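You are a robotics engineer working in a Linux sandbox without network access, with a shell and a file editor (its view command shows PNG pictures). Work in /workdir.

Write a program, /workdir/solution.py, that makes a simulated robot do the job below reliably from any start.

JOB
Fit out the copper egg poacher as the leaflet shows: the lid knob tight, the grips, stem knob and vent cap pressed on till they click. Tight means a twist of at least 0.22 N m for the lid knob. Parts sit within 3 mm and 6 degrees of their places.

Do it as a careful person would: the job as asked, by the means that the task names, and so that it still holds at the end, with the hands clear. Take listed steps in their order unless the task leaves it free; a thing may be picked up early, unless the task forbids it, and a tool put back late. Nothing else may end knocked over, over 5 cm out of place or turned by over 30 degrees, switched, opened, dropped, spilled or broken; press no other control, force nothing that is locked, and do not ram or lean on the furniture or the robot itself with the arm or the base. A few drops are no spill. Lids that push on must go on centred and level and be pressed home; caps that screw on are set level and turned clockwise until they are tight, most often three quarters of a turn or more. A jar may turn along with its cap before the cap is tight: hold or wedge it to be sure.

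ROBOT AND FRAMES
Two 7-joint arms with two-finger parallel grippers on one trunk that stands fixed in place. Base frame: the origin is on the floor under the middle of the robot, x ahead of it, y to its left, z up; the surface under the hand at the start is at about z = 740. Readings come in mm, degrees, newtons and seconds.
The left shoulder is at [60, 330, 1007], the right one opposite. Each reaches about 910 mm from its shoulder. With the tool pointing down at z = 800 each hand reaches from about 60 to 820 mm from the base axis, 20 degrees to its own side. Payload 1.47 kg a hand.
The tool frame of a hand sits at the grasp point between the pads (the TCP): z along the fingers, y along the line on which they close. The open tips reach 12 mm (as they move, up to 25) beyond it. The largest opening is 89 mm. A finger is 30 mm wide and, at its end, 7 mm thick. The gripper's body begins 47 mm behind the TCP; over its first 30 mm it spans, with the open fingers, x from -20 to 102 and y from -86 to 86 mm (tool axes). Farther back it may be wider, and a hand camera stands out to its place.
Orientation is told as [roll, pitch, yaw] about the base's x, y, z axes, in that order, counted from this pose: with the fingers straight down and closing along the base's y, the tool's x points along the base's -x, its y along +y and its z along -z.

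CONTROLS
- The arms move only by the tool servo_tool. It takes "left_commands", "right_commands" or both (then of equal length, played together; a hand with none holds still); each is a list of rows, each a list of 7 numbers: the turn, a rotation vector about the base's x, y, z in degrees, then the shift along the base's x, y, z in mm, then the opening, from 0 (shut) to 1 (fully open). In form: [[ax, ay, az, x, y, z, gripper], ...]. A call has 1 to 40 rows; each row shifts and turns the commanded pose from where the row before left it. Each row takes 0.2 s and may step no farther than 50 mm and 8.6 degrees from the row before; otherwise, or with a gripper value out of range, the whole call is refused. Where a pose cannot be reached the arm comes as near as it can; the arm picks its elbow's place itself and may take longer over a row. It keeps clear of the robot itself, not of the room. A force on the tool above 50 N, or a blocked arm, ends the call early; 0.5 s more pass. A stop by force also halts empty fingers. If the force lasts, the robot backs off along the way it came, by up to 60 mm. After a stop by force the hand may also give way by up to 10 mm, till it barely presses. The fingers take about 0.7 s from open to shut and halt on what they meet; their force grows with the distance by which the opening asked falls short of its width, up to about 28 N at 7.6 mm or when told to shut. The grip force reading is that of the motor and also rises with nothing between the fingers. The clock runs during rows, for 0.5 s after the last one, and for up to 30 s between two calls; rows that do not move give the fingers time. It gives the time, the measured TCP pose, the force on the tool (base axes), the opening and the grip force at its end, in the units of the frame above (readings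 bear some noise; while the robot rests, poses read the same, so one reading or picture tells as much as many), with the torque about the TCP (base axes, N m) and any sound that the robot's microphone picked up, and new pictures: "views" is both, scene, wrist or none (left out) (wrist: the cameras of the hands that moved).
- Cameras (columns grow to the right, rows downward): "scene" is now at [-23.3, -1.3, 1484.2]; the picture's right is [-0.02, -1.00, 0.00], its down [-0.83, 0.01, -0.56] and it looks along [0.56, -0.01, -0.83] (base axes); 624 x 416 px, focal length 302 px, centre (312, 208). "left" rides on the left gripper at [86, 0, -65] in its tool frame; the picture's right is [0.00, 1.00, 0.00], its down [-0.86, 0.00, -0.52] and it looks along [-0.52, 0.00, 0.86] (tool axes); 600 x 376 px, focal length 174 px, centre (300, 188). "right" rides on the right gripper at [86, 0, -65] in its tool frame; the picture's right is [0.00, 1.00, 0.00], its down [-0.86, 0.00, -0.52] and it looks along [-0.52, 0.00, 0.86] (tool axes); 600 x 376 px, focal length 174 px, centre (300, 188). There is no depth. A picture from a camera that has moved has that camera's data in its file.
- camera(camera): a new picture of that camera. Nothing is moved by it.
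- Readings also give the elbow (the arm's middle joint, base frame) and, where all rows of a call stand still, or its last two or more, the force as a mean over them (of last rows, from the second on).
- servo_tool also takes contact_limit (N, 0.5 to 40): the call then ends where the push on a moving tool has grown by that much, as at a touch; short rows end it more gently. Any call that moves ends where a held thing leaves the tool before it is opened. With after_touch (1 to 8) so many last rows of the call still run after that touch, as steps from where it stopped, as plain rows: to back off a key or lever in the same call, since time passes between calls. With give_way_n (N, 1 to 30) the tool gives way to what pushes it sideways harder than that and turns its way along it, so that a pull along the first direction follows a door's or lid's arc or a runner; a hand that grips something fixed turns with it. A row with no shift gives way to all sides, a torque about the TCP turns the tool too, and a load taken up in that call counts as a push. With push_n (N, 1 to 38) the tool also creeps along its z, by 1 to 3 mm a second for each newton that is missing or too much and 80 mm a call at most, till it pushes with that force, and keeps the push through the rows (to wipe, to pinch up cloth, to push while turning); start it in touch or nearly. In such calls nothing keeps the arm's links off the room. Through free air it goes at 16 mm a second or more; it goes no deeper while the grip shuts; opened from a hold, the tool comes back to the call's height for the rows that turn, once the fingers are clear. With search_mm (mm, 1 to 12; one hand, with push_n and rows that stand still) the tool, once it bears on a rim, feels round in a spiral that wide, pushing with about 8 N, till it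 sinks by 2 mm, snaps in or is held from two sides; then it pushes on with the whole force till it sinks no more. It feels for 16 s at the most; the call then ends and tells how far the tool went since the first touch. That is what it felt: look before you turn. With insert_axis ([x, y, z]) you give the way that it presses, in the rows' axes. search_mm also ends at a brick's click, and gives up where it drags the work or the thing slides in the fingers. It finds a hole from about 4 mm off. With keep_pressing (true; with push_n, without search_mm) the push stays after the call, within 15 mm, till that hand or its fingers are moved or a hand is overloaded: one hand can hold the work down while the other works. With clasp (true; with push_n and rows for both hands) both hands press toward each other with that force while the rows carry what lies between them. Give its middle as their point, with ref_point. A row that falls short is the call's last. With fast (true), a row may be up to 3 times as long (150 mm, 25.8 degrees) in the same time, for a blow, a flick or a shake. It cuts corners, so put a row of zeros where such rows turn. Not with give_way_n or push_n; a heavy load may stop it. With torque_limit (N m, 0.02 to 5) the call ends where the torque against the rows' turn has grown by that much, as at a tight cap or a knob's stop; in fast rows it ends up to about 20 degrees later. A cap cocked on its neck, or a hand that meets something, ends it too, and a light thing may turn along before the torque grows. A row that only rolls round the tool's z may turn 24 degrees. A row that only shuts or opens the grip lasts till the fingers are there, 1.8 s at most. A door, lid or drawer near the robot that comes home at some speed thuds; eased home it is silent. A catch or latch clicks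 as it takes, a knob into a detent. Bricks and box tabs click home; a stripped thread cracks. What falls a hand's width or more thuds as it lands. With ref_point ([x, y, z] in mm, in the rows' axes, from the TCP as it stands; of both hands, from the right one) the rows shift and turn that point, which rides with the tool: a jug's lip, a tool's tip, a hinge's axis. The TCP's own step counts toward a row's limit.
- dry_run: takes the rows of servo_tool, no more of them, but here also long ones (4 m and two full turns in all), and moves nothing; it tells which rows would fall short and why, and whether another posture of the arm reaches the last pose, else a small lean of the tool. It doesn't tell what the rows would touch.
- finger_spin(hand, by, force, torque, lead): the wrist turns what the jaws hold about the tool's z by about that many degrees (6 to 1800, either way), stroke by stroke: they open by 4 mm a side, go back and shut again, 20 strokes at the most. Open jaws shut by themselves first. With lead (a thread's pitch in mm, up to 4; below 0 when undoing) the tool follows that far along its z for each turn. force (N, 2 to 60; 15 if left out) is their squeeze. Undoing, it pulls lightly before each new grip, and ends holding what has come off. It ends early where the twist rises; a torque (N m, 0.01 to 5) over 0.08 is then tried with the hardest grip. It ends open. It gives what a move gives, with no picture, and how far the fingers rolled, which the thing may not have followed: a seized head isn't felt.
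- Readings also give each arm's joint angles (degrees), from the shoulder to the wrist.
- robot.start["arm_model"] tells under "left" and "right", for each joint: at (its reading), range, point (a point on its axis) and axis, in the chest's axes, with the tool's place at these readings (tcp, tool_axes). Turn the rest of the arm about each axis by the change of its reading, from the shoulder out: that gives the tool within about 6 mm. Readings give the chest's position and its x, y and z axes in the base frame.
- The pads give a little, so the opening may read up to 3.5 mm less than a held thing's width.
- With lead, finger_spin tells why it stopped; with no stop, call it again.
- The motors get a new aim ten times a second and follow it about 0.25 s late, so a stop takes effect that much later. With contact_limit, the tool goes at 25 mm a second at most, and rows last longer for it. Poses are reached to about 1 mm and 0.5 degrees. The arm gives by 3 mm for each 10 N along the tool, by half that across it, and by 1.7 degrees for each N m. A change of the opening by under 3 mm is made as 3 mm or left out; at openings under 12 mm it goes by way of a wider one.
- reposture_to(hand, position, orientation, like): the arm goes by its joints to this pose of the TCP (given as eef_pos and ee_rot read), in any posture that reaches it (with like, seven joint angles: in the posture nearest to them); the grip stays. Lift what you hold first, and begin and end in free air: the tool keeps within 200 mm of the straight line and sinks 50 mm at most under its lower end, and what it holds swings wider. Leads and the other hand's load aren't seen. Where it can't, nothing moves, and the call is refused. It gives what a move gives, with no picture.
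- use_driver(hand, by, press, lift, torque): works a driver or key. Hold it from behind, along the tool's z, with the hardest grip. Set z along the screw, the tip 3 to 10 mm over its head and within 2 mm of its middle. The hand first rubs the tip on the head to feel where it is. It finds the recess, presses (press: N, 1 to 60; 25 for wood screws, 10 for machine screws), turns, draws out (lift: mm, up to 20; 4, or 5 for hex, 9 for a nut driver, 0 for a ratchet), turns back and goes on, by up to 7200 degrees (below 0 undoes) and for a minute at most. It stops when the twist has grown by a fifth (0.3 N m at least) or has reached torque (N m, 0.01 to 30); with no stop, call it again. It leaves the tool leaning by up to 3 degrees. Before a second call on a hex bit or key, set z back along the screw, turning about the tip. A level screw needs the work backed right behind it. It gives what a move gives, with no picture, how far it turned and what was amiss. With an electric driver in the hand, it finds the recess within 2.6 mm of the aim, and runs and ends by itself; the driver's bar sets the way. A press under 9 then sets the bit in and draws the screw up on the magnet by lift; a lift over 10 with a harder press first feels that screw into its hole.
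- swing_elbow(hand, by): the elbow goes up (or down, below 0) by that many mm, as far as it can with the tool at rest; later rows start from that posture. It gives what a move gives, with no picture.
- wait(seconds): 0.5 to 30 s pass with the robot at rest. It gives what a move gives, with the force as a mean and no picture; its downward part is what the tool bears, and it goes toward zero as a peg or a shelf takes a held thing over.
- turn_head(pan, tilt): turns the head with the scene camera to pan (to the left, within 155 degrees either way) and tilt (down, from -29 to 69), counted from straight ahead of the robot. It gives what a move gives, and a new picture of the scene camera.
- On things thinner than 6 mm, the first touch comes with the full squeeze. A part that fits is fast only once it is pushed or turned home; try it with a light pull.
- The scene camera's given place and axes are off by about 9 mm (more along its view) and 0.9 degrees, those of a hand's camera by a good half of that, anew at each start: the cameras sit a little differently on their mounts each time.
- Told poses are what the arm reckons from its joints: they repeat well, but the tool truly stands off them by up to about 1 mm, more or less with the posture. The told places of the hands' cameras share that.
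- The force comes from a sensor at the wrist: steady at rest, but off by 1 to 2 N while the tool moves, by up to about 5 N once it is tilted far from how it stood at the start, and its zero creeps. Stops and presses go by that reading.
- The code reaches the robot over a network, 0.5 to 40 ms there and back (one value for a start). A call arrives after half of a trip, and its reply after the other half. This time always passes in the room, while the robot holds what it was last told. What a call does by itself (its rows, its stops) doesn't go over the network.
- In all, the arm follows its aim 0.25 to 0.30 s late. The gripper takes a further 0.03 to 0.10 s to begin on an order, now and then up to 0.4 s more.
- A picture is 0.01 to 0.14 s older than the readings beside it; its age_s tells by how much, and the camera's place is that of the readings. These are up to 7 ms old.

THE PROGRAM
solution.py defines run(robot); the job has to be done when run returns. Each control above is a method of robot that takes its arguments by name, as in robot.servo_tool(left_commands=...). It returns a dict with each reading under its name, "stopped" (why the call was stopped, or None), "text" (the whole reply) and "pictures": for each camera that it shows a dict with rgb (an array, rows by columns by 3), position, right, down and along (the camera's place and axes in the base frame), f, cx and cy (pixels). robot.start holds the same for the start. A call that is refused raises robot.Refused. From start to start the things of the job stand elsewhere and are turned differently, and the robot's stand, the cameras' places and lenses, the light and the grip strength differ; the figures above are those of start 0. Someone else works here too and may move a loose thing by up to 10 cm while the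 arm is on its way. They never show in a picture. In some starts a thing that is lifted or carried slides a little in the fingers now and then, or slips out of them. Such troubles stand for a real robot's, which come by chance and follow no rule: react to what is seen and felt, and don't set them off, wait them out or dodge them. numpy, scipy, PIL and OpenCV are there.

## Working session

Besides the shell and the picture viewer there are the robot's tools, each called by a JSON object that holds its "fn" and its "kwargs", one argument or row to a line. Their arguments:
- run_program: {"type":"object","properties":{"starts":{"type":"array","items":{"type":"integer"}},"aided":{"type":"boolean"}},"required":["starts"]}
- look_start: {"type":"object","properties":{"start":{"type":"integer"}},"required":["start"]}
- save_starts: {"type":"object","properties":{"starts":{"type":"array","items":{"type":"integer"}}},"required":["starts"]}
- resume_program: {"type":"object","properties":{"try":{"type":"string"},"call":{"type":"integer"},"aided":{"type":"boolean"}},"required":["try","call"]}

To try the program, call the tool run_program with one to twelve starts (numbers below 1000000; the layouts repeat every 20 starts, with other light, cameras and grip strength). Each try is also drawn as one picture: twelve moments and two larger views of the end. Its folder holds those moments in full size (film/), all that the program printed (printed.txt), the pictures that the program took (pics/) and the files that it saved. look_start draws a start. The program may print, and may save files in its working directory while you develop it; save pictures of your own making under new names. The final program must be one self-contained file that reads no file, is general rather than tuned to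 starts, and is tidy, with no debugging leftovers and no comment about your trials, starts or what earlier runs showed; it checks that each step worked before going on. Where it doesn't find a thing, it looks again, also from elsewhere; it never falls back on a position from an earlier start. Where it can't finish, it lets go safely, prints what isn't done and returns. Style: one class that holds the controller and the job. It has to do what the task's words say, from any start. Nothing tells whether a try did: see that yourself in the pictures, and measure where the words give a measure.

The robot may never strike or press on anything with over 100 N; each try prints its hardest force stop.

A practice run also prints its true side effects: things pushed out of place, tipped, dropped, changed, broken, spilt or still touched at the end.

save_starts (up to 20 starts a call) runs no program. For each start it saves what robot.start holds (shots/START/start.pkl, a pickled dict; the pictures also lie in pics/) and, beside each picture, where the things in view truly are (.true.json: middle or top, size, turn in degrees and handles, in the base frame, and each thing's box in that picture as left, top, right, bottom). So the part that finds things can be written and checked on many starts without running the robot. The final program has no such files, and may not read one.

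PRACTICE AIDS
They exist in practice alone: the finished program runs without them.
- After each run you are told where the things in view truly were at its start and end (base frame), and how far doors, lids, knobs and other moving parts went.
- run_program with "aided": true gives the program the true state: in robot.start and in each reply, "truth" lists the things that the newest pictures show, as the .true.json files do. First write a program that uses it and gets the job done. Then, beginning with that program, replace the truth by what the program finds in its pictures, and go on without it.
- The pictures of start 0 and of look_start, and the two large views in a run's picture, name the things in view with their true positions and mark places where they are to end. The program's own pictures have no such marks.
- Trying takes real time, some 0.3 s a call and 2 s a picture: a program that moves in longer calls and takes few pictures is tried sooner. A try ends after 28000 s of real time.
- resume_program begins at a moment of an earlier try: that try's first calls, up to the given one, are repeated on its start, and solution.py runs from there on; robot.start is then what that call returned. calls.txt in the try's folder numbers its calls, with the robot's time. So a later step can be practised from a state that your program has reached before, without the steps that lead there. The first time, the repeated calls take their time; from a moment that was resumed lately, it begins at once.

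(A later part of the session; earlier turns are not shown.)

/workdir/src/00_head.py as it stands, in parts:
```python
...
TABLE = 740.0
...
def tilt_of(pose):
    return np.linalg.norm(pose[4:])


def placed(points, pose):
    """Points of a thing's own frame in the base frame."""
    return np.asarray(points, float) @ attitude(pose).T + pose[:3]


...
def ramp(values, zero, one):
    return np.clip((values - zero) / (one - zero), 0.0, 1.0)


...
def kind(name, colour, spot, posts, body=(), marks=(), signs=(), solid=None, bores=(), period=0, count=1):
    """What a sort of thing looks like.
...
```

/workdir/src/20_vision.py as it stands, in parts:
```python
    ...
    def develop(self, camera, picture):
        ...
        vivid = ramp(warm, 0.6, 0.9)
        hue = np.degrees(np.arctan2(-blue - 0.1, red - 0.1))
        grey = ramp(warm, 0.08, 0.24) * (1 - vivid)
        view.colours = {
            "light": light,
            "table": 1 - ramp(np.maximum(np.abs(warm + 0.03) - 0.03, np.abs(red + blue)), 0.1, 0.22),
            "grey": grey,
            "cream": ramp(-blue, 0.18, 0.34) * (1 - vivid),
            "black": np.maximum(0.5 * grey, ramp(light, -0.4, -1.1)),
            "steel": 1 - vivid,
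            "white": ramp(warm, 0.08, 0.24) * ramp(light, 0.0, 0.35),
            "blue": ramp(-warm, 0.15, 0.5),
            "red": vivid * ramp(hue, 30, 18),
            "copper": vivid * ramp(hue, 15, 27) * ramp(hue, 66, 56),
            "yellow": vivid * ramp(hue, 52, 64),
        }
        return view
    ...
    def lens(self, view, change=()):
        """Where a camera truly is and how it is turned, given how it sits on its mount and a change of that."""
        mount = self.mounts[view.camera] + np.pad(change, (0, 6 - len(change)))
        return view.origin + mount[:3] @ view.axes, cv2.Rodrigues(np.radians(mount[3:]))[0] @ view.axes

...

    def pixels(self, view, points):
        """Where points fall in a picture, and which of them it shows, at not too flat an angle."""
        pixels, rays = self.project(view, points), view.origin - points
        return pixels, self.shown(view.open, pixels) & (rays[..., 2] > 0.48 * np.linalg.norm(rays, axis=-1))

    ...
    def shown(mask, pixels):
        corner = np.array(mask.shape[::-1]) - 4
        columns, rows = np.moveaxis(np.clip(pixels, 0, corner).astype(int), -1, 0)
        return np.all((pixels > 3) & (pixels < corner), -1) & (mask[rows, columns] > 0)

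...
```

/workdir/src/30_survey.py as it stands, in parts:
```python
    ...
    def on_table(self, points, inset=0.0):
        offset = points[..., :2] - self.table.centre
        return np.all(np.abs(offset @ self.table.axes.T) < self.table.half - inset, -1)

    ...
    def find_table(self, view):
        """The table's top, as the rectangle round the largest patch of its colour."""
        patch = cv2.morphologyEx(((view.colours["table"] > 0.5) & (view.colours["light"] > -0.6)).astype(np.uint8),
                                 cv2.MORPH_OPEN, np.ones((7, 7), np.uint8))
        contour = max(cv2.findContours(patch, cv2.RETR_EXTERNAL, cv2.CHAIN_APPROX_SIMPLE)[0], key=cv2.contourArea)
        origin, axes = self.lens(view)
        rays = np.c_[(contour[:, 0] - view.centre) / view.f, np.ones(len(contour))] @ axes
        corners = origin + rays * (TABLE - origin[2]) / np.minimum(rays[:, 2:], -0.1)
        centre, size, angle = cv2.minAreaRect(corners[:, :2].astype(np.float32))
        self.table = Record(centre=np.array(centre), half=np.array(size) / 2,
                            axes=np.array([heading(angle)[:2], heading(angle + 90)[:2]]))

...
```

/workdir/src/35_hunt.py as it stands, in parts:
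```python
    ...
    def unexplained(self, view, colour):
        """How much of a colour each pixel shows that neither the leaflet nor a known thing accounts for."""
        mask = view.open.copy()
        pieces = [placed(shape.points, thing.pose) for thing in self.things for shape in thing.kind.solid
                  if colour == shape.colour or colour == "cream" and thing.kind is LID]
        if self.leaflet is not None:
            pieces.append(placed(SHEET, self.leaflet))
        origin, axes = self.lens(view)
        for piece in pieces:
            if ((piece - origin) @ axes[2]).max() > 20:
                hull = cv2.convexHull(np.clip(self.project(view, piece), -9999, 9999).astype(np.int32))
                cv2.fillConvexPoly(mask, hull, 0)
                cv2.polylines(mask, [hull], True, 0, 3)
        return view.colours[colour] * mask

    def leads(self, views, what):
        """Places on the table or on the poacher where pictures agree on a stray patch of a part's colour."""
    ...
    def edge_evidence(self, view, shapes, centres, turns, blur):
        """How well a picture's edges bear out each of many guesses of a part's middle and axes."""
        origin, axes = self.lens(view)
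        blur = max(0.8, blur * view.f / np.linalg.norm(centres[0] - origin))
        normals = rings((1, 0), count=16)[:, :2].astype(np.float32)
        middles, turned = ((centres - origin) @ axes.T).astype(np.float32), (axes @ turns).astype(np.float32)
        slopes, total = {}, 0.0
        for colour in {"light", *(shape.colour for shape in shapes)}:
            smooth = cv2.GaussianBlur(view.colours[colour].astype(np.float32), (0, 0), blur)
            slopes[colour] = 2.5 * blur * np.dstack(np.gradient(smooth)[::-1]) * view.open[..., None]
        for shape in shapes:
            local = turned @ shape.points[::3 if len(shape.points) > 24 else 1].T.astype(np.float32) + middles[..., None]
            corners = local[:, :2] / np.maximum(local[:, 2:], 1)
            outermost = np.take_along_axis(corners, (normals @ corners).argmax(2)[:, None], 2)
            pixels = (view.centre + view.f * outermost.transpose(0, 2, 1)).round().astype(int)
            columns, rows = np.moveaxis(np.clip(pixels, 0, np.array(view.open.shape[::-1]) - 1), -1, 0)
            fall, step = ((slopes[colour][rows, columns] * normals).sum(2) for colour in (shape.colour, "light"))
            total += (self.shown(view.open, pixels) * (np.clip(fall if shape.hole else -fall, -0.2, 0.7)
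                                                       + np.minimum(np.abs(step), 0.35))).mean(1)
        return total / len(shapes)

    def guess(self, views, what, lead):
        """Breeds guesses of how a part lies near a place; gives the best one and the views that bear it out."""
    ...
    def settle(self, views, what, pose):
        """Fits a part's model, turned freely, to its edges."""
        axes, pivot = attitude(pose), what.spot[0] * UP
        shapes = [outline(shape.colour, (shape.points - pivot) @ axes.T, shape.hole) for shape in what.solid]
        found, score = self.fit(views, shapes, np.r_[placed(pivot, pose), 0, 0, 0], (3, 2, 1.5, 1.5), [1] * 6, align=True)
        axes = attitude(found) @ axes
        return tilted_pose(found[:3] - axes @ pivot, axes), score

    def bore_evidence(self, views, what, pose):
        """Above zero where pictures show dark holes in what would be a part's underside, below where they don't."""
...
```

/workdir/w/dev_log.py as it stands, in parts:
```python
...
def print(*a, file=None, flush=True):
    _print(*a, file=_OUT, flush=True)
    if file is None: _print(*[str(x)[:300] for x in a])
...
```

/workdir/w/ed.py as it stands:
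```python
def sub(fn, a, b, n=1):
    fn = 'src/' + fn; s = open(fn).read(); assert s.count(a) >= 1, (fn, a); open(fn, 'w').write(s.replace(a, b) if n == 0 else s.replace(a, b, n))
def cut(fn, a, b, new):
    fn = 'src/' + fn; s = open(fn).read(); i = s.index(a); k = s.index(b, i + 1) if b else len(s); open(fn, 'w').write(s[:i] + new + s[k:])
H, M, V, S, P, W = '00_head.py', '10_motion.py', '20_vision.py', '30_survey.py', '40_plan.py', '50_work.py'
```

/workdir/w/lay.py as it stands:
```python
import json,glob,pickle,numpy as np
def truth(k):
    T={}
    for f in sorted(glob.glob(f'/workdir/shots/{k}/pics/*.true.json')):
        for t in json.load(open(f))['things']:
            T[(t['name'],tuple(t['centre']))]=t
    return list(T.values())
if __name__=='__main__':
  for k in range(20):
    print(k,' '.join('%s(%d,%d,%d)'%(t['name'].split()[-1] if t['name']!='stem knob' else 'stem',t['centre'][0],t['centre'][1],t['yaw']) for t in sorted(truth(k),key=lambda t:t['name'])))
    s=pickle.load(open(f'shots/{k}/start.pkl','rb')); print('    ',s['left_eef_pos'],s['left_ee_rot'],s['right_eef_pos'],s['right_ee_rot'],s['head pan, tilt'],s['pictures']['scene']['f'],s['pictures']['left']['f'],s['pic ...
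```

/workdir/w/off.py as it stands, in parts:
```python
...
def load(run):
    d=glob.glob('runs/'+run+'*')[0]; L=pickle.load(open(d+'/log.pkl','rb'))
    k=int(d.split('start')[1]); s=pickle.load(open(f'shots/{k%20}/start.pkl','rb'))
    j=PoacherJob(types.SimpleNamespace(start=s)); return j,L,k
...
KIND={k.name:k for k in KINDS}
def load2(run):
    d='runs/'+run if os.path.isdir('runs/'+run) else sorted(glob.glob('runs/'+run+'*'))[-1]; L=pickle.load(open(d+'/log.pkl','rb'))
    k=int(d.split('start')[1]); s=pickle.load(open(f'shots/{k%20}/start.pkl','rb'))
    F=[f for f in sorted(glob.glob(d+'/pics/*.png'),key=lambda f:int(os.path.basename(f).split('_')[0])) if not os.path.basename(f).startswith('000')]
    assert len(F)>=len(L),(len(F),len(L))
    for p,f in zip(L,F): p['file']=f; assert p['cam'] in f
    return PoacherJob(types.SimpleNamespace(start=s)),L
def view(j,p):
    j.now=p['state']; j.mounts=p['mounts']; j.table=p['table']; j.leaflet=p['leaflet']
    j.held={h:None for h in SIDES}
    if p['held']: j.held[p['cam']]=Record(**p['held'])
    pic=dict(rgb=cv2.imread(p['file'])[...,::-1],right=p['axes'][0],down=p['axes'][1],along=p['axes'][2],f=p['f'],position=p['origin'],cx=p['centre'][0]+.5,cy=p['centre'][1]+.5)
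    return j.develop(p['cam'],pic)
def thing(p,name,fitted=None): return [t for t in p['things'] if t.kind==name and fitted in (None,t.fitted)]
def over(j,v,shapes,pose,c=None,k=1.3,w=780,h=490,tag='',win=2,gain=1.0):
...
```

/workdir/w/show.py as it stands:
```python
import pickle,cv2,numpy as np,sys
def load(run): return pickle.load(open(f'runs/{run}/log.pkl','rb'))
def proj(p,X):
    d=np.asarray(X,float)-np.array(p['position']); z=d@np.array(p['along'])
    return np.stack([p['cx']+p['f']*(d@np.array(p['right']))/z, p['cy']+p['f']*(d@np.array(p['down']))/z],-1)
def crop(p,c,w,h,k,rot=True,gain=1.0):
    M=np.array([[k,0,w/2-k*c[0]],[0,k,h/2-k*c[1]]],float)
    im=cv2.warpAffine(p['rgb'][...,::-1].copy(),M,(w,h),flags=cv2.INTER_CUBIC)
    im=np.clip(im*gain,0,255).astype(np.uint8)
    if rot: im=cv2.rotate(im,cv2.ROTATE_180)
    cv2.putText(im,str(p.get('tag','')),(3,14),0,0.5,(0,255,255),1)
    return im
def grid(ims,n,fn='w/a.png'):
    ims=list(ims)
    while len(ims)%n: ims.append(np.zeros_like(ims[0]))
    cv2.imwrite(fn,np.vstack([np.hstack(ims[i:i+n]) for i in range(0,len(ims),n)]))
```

View /workdir/w/a.png

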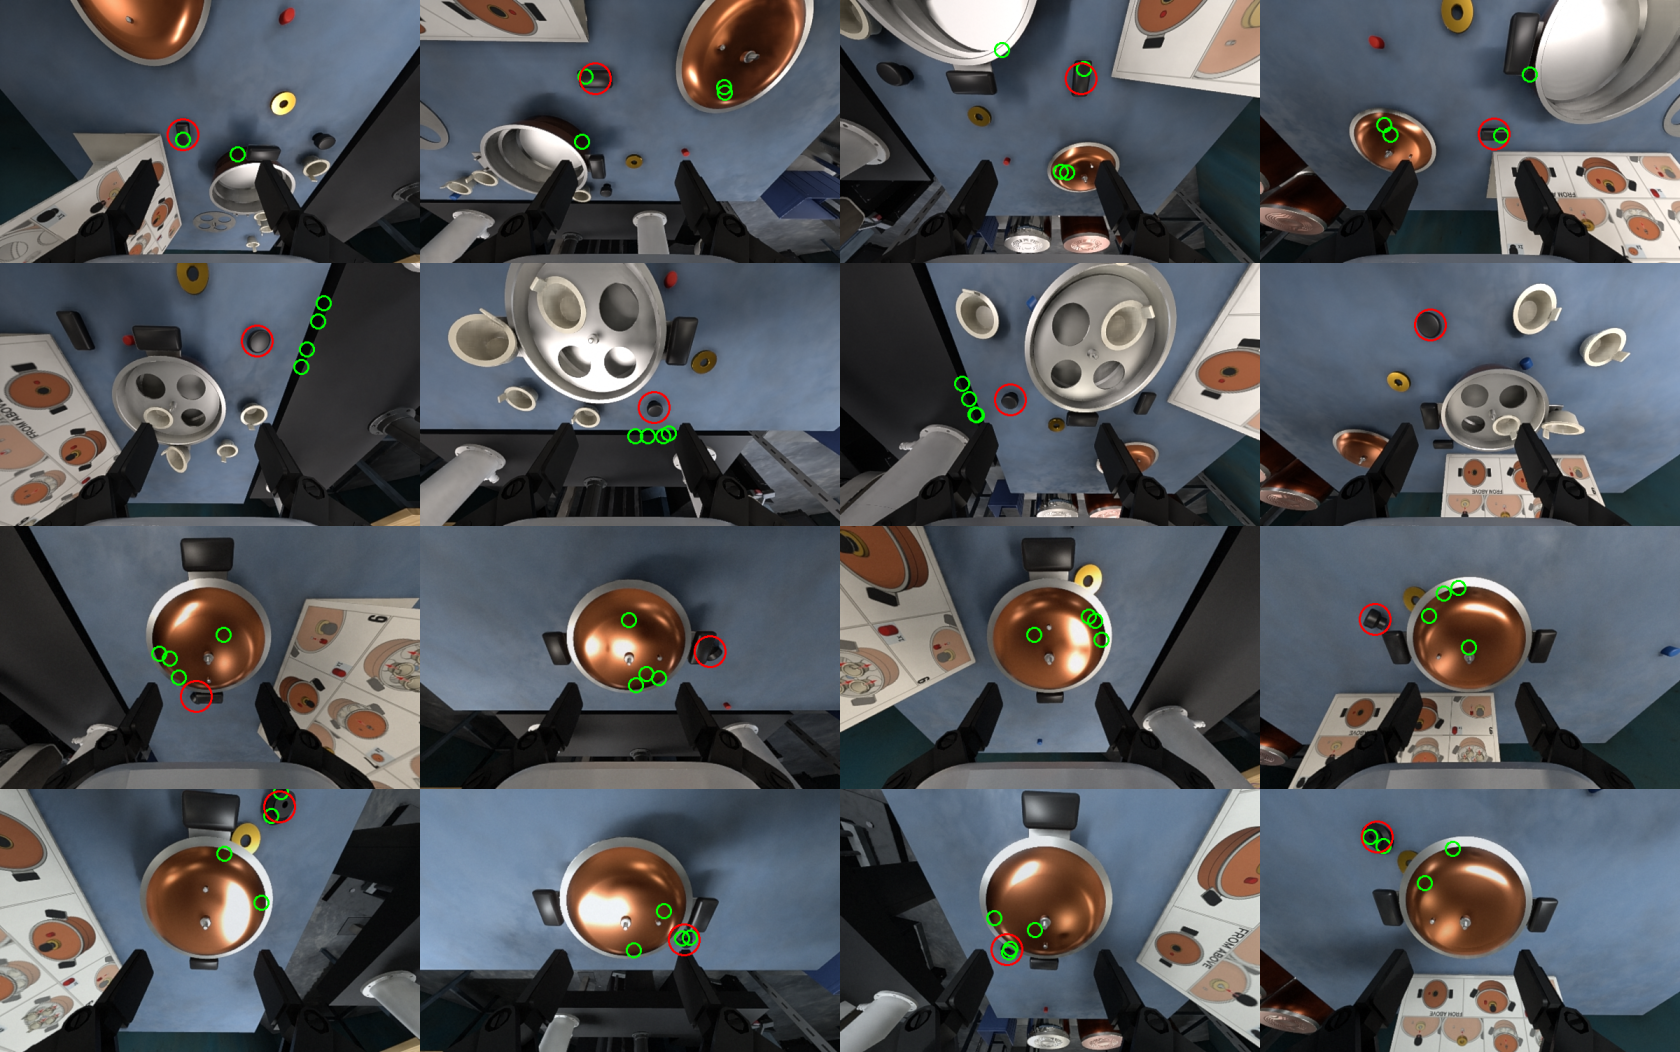

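```bash
cd /workdir && export OMP_NUM_THREADS=1 OPENBLAS_NUM_THREADS=1 && python3 - <<'E'
exec(open('w/ed.py').read())
U='35_hunt.py'
sub(V,'''np.maximum(0.5 * grey, ramp(light, -0.4, -1.1)),''','''np.maximum(0.5 * grey, ramp(light, -0.4, -1.1)) * ramp(warm, 0.7, 0.45),''')
cut(U,'        mask = view.open.copy()','        if self.leaflet is not None','''        pixels = np.moveaxis(np.indices(view.open.shape)[::-1], 0, -1)
        mask = view.open * self.on_table(self.under(view, pixels), 6)
        pieces = [placed(shape.points, thing.pose) for thing in self.things for shape in thing.kind.solid
                  if colour in (shape.colour, thing.kind.colour)]
''')
sub(V,'''    def pixels(self, view, points):''','''    def under(self, view, pixels):
        """The points of the table's plane that these pixels show."""
        origin, axes = self.lens(view)
        rays = (pixels - view.centre) / view.f @ axes[:2] + axes[2]
        return origin + rays * (TABLE - origin[2]) / np.minimum(rays[..., 2:], -0.1)

    def pixels(self, view, points):''')
cut(S,'        origin, axes = self.lens(view)\n        rays = np.c_[(contour','        self.table = Record','''        centre, size, angle = cv2.minAreaRect(self.under(view, contour[:, 0])[:, :2].astype(np.float32))
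''')
E
cat > w/h2.py <<'E'
exec(open('w/off.py').read())
from multiprocessing import Pool
D=pickle.load(open('w/drops.pkl','rb'))
def setup(n,a=0):
    run,i,kn,t,near=D[n]; j,L=load2(run); what=KIND[kn]
    views=[view(j,q) for q in L[i+a:i+a+4]]
    p=L[i]; j.now=p['state']; j.things=[Record(kind=KIND[x.kind],pose=x.pose,base=(1 if x.fitted else None)) for x in p['things'] if x.kind!='junk']
    return j,views,what,t
def case(n):
    run,i,kn,t,near=D[n]
    j,views,what,t=setup(n); ls=j.leads(views,what)
    s='%2d %-9s t%3d z%d '%(n,kn,t['tilt'],t['centre'][2])+'%-16s'%' '.join('%.0f'%(np.linalg.norm(l[:3]-t['centre'])) for l in ls)
    j,views,what,t=setup(n,4)
    if len(views)<4: return s,None
    t0=time.time(); lead=np.array(t['centre'])+np.random.default_rng(n).normal(0,0.25*min(what.spot[2],50),3)
    pose,good=j.guess(views,what,lead); p2,sc=j.settle(good,what,pose)
    mid=lambda p: placed([0,0,t['size'][2]/2],p)-t['centre']
    s+='| %.1fs v%d e%4.1f t%3.0f | %s t%3.0f sc %.2f bore %.2f'%(time.time()-t0,len(good),np.linalg.norm(mid(pose)),tilt_of(pose),np.round(mid(p2),1),tilt_of(p2),sc,j.bore_evidence(good,what,p2))
    return s,p2
if __name__=='__main__':
    sel=[int(a) for a in sys.argv[1:]] or range(len(D))
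    with Pool(2) as P_: R=P_.map(case,sel,1)
    print('\n'.join(r[0] for r in R)); pickle.dump(dict(zip(sel,[r[1] for r in R])),open('w/h2.pkl','wb'))
E
time python3 w/h2.py
```

```text
 0 stem knob t 85 z750 4 21 99 129     | 1.3s v4 e 1.9 t 84 | [-1.3 -1.3 -3. ] t 84 sc 0.88 bore -0.07
 1 side grip t  0 z747 15 15 275 148   | 1.3s v4 e 1.3 t  2 | [ 0.2 -0.3 -0.4] t  0 sc 1.00 bore 0.00
 2 stem knob t 85 z750 8 20 46 103     | 2.3s v2 e 3.3 t 90 | [-1.  -0.5  1. ] t 86 sc 0.91 bore 0.00
 3 egg cup   t 36 z820 11 37 91 70     | 3.8s v4 e 3.7 t 41 | [ 0.2 -0.7  0.6] t 35 sc 0.51 bore 0.00
 4 egg cup   t  0 z761 10 140 157 191  | 5.9s v4 e 1.0 t  1 | [-0.  -0.2 -0. ] t  0 sc 0.88 bore 0.00
 5 vent cap  t  0 z747 3 98 87 73      | 1.7s v4 e 1.1 t  5 | [-0.9  0.2 -0.6] t  2 sc 1.00 bore 0.00
 6 lid knob  t  0 z753 2 279 258 208   | 4.7s v4 e 1.1 t  2 | [-0.9 -0.1 -1.3] t  3 sc 0.99 bore 0.00
 7 side grip t  0 z747 15 16 29 109    | 1.5s v4 e 1.2 t177 | [-0.2  0.  -1.5] t178 sc 0.91 bore -1.77
 8 stem knob t180 z747                 | 0.9s v1 e 3.6 t 19 | [ 1.7 -0.7  0.9] t 11 sc 0.83 bore 0.00
 9 egg cup   t  0 z761 9 208 174 41    | 5.3s v4 e 2.4 t  3 | [ 1.2  0.3 -0.1] t  1 sc 0.77 bore 0.00
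10 egg cup   t 69 z765 86 7 188 170    | 3.9s v4 e 6.3 t160 | [ 3.1 -3.5 -1.5] t164 sc 0.16 bore 0.00
11 vent cap  t 86 z747 5 105 239 135   | 2.6s v4 e 2.5 t 84 | [ 2.4 -0.8 -0.1] t 85 sc 1.00 bore 0.00
12 lid knob  t180 z753 10 103 218 68   | 3.8s v4 e 2.2 t172 | [ 1.6 -1.5 -0.9] t180 sc 0.92 bore 0.00
13 side grip t  0 z747 13 19 147 318   | 1.1s v4 e 1.2 t  1 | [ 0.2 -0.4 -0.8] t  2 sc 0.85 bore 0.00
14 stem knob t  0 z747 5 24            | 1.3s v3 e 1.4 t176 | [ 0.6 -0.4 -3.3] t180 sc 0.89 bore -0.39
15 egg cup   t 69 z765 12 381 93 417   | 3.5s v2 e 2.9 t 76 | [ 3.3 -0.5 -3.1] t 64 sc 0.30 bore 0.00
16 egg cup   t 69 z765 9 82 144 175    | 3.6s v4 e 2.2 t166 | [-3.2 -1.1  3.3] t157 sc 0.10 bore 0.00
17 egg cup   t  0 z761 6 149 39 195    | 2.7s v3 e 3.8 t154 | [3.6 1.  0.4] t159 sc 0.23 bore 0.00
18 vent cap  t  0 z747 1 93 107 127    | 2.4s v4 e 0.7 t  2 | [ 0.3 -0.3 -1.3] t  1 sc 1.00 bore 0.00
19 lid knob  t  0 z753 14 50 88 139    | 2.2s v4 e 1.5 t  4 | [ 0.7 -0.6 -1.5] t  1 sc 0.84 bore 0.00
20 collar    t  0 z744 16 50 139 124   | 0.8s v2 e 0.6 t  4 | [ 0.6  0.1 -0.4] t  4 sc 0.83 bore 0.00
21 lid knob  t180 z753 17 17 179 173   | 2.3s v4 e 0.5 t174 | [ 0.1 -0.3 -0.5] t179 sc 0.95 bore 0.00
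22 vent cap  t  0 z747 4 26 45 191     
23 collar    t  0 z744 13 35 26        | 0.8s v2 e 2.2 t  7 | [ 2.1 -0.8 -1.7] t  0 sc 0.62 bore 0.00
24 lid knob  t 70 z756 10 184 235 167  | 1.4s v4 e 1.4 t 75 | [ 0.3 -0.2 -3.8] t 72 sc 0.84 bore 0.00
25 vent cap  t 90 z747 6 63 104 296    | 0.9s v4 e 1.3 t 92 | [ 1.6  0.1 -1.3] t 89 sc 0.99 bore 0.15
26 collar    t  0 z744 8               | 0.9s v4 e 0.8 t  1 | [-0.1  0.3 -4.3] t  1 sc 0.85 bore 0.00
27 lid knob  t 66 z755 3 147 213 150   | 1.5s v4 e 1.3 t 68 | [-0.6  1.5 -8.4] t 65 sc 0.92 bore 0.00
28 vent cap  t  0 z747 3 21 93 125     | 1.1s v4 e 1.0 t  6 | [-0.3  0.8 -1.7] t  2 sc 0.95 bore 0.00
29 collar    t180 z744 11 36 30 101    | 0.8s v2 e 1.6 t  3 | [ 0.5 -0.7 -0.9] t  5 sc 0.83 bore 0.00
30 egg cup   t  0 z782 15 37 52 32     | 2.4s v4 e 4.3 t142 | [ 5.4  1.  -8.4] t149 sc 0.16 bore 0.00
31 lid       t  0 z762 22 80 79 252    | 2.3s v4 e 2.2 t  2 | [ 0.7 -0.1 -2. ] t  0 sc 0.96 bore 0.00
32 stem knob t  0 z751 5 37 70 100     | 0.9s v2 e 2.7 t 70 | [ 2.9  2.  -0.9] t 75 sc 0.18 bore 0.00
33 egg cup   t  0 z782 6 44 42 43      | 2.3s v4 e 3.5 t146 | [ 2.7 -2.7  1.6] t151 sc 0.19 bore 0.00
34 egg cup   t  0 z782 25 28 31 93     | 2.8s v3 e 8.5 t 45 | [0.2 0.8 6.8] t 33 sc 0.38 bore 0.00
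35 side grip t  0 z747 21 18 200 174   | 1.1s v4 e 1.3 t  2 | [0.  0.7 0.7] t  0 sc 1.00 bore 0.00
36 lid       t 11 z827 93 13 98 114    | 2.4s v4 e 1.3 t 11 | [0.2 1.2 0.8] t 10 sc 0.75 bore 0.00
37 side grip t180 z747 14 20 82 99     | 0.9s v4 e 0.8 t170 | [ 0.2  0.2 -0.9] t179 sc 0.98 bore 2.46
38 side grip t  0 z747 19 14 116 240   | 0.9s v4 e 0.6 t  0 | [-0.1  0.3 -1.3] t  2 sc 0.90 bore 0.00
39 stem knob t  0 z751 7 19 49 54      | 0.9s v2 e 2.7 t 20 | [ 1.7 -0.1 -2.3] t  1 sc 1.00 bore 0.00
40 lid       t 26 z796 33 91 85 108    | 2.3s v4 e 1.2 t 27 | [ 0.3  0.1 -0.5] t 26 sc 0.77 bore 0.00
41 stem knob t 90 z754 8 20 57 86      | 1.0s v1 e 7.0 t 89 | [ 2.5  0.  -5.1] t 97 sc 0.56 bore 0.00
42 egg cup   t  0 z761 15 35 380 330   | 2.6s v4 e 1.1 t  2 | [-0.2 -1.2 -2. ] t 12 sc 0.21 bore 0.00
43 egg cup   t 44 z795 11 38 174 135   | 2.6s v4 e 5.9 t 48 | [  1.1  -4.6 -12.3] t 44 sc 0.28 bore 0.00
44 side grip t  0 z747 18 16 234 193   | 1.2s v4 e 0.9 t  1 | [-0.2 -0.5 -1.5] t  0 sc 0.89 bore 0.00
45 lid       t 33 z804 30 83 81 111    | 2.8s v4 e 1.2 t 34 | [-1.1 -0.3 -0.6] t 33 sc 0.63 bore 0.00
46 stem knob t 85 z754 7 39 81 55      | 1.1s v2 e 5.4 t 26 | [-2.4  0.5 -3.5] t  7 sc 0.24 bore 0.00
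47 egg cup   t  0 z761 16 36 141 64    | 2.1s v4 e 1.1 t  2 | [-0.4  0.3  1.2] t  1 sc 0.56 bore 0.00
48 egg cup   t 39 z796 10 39 143 118   | 2.1s v4 e 5.5 t 42 | [-3.4 -3.7 -4.8] t 43 sc 0.23 bore 0.00
49 side grip t 90 z772 88 18 15 89     | 1.1s v3 e 4.8 t135 | [-1.3 -3.9  2.1] t135 sc 0.30 bore -0.18
50 egg cup   t  0 z782 6 40 47 44      | 2.3s v4 e 1.1 t  0 | [ 0.5 -0.9 -0.9] t  2 sc 0.13 bore 0.00
51 lid       t  0 z762 19 80 82 99     | 2.4s v4 e 0.9 t  0 | [ 0.7  0.1 -0.8] t  0 sc 0.88 bore 0.00
52 egg cup   t 37 z796 8 51 115 39     | 2.2s v4 e 5.8 t 41 | [ 2.  -3.2 -9.6] t 53 sc 0.25 bore 0.00
53 lid       t 33 z803 29 88 86 114    | 2.3s v4 e 1.0 t 34 | [ 0.1 -0.4 -0.5] t 33 sc 0.67 bore 0.00
54 side grip t160 z757 19 25 23 315    | 1.0s v4 e 0.7 t 23 | [-0.5  0.1  0. ] t 19 sc 0.74 bore 0.00
55 stem knob t  0 z751 5 19 49 57      | 1.1s v4 e 2.0 t 14 | [ 0.7  0.4 -3.8] t  1 sc 0.93 bore 0.00
56 rack      t 24 z806                 | 2.7s v3 e 1.6 t 24 | [-0.7  0.5 -0.4] t 23 sc 0.13 bore 0.00
57 lid       t 19 z788 46 55 85 98     | 2.3s v4 e 1.2 t 19 | [-0.4  0.  -0.7] t 19 sc 0.84 bore 0.00
58 side grip t180 z747 16 16 239 98    | 1.0s v4 e 1.5 t174 | [-0.1  0.6 -2.4] t179 sc 0.90 bore 2.03
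59 stem knob t180 z751 7 55 67 81      | 1.1s v3 e 2.1 t 22 | [-1.3  0.2  0.5] t  1 sc 0.91 bore 0.00
60 rack      t 20 z779 35 235 309 74   | 3.0s v4 e 0.7 t 20 | [-0.2  0.5 -1. ] t 20 sc 0.95 bore 0.00
61 lid       t 31 z801 33 86 100 112   | 2.3s v4 e 0.9 t 31 | [-0.2  0.4 -0.9] t 31 sc 0.68 bore 0.00
62 egg cup   t 69 z800 7 54 87 44      | 2.1s v2 e 5.7 t 69 | [ 0.7 -0.3 -2.2] t 70 sc 0.44 bore 0.00
63 egg cup   t 80 z807 15 94 61 68     | 1.9s v2 e 2.7 t 83 | [ 0.3 -1.2  4.5] t 82 sc 0.32 bore 0.00
64 lid       t 26 z796 50 52 99 106    | 2.2s v4 e 1.2 t 26 | [ 1.1 -0.8  0.3] t 26 sc 0.79 bore 0.00
65 egg cup   t  0 z782 17 36 52 78     | 2.0s v4 e 1.1 t  7 | [ 4.1  1.9 -3.4] t  5 sc 0.13 bore 0.00
66 lid       t 28 z797 52 55 105 112   | 2.3s v4 e 0.4 t 27 | [-0.1 -0.3  0.3] t 27 sc 0.72 bore 0.00
67 egg cup   t 34 z796 6 51 119 90     | 2.0s v3 e 8.9 t 38 | [-2.1 -6.  -7.4] t 38 sc 0.24 bore 0.00
68 egg cup   t 37 z796 89 67 26 24     | 2.5s v4 e 3.8 t 11 | [  2.6  -0.8 -15.5] t 17 sc 0.17 bore 0.00
69 lid       t 19 z788 45 60 87 108    | 2.4s v4 e 1.3 t 21 | [-0.3 -0.1 -0.1] t 19 sc 0.87 bore 0.00
real	1m38.171s
user	2m33.660s
sys	0m37.671s
```

```bash
cd /workdir && export OMP_NUM_THREADS=1 OPENBLAS_NUM_THREADS=1 && python3 - <<'E'
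exec(open('w/ed.py').read())
U='35_hunt.py'
sub(U,', [1] * 6, align=True)',', [1] * 6)')
sub(U,'''        slopes, total = {}, 0.0
''','''        slopes, shares = {}, []
''')
sub(U,'''            total += (self.shown(view.open, pixels) * (np.clip(fall if shape.hole else -fall, -0.2, 0.7)
                                                       + np.minimum(np.abs(step), 0.35))).mean(1)
        return total / len(shapes)''','''            edge = np.clip(fall if shape.hole else -fall, -0.2, 0.7) + np.minimum(np.abs(step), 0.35)
            shares.append((self.shown(view.open, pixels) * edge).mean(1))
        return np.average(shares, 0, [np.ptp(shape.points, axis=0).max() ** 1.5 for shape in shapes])''')
E
cat > w/h3.py <<'E'
exec(open('w/h2.py').read().split("if __name__")[0])
R=pickle.load(open('w/h2.pkl','rb')); ims=[]
for n in map(int,sys.argv[1:]):
    j,views,what,t=setup(n,4)
    for v in views: ims.append(over(j,v,what.solid,R[n],t['centre'],2.2 if t['size'][0]<100 else 0.9,220,190,'%d t%d'%(n,t['tilt'])))
grid(ims,8)
E
C="3 4 9 10 15 16 17 30 33 42 43 47 48 50 52 62 63 65 67 68"; python3 w/h2.py $C; python3 w/h3.py 3 4 10 15 16 17 43 48 62 63 67 68
```

```text
 3 egg cup   t 36 z820 11 37 91 70     | 2.8s v4 e 1.7 t 36 | [ 0.3 -0.5  1.5] t 35 sc 0.51 bore 0.00
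 4 egg cup   t  0 z761 10 140 157 191  | 3.0s v4 e 0.9 t  3 | [-0.  -0.2  1. ] t  0 sc 0.87 bore 0.00
 9 egg cup   t  0 z761 9 208 174 41    | 3.1s v4 e 2.1 t  2 | [1.2 0.5 1.2] t  1 sc 0.77 bore 0.00
10 egg cup   t 69 z765 86 7 188 170    | 2.5s v3 e 3.7 t 69 | [ 1.8 -1.4  0.2] t 69 sc 0.32 bore 0.00
15 egg cup   t 69 z765 12 381 93 417   | 2.6s v3 e 2.5 t 77 | [ 0.2 -0.8  1.1] t 69 sc 0.26 bore 0.00
16 egg cup   t 69 z765 9 82 144 175    | 2.6s v3 e 6.0 t146 | [-2.4 -1.2 -1.9] t162 sc 0.13 bore 0.00
17 egg cup   t  0 z761 6 149 39 195    | 2.7s v4 e 0.9 t  0 | [ 0.3 -0.1  1.5] t  0 sc 0.52 bore 0.00
30 egg cup   t  0 z782 15 37 52 32     | 2.6s v4 e 1.6 t  1 | [-1.3 -1.3  6. ] t  5 sc 0.05 bore 0.00
33 egg cup   t  0 z782 6 44 42 43      | 2.7s v4 e 0.3 t  3 | [-0.6  0.6 -0.7] t  2 sc 0.20 bore 0.00
42 egg cup   t  0 z761 15 35 380 330   | 2.1s v4 e 2.2 t  0 | [-1.7 -1.   1.6] t  1 sc 0.25 bore 0.00
43 egg cup   t 44 z795 11 38 174 135   | 3.0s v4 e 2.6 t 37 | [-0.5 -2.2  1.7] t 42 sc 0.36 bore 0.00
47 egg cup   t  0 z761 16 36 141 64    | 2.4s v4 e 1.1 t  2 | [-0.5  0.3  1.2] t  1 sc 0.54 bore 0.00
48 egg cup   t 39 z796 10 39 143 118   | 2.2s v3 e 5.2 t 48 | [-3.  -3.9 -6.1] t 45 sc 0.25 bore 0.00
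50 egg cup   t  0 z782 6 40 47 44      | 2.2s v4 e 1.4 t  2 | [ 3.4 -1.  -1.8] t  6 sc 0.18 bore 0.00
52 egg cup   t 37 z796 8 51 115 39     | 2.2s v3 e 5.7 t 48 | [ 2.2 -2.9 -2.1] t 53 sc 0.27 bore 0.00
62 egg cup   t 69 z800 7 54 87 44      | 2.2s v4 e 2.1 t 66 | [ 0.8  0.5 -0.5] t 68 sc 0.22 bore 0.00
63 egg cup   t 80 z807 15 94 61 68     | 2.3s v2 e 3.1 t 88 | [-0.1 -0.9  1.5] t 85 sc 0.30 bore 0.00
65 egg cup   t  0 z782 17 36 52 78     | 2.5s v4 e 1.4 t  1 | [ 1.9 -1.1 -0.4] t  4 sc 0.03 bore 0.00
67 egg cup   t 34 z796 6 51 119 90     | 2.7s v4 e 5.8 t 37 | [ 0.5 -8.   0.6] t 41 sc 0.20 bore 0.00
68 egg cup   t 37 z796 89 67 26 24     | 2.4s v4 e 0.4 t 32 | [ 0.6  0.9 -5.1] t 34 sc 0.16 bore 0.00
```

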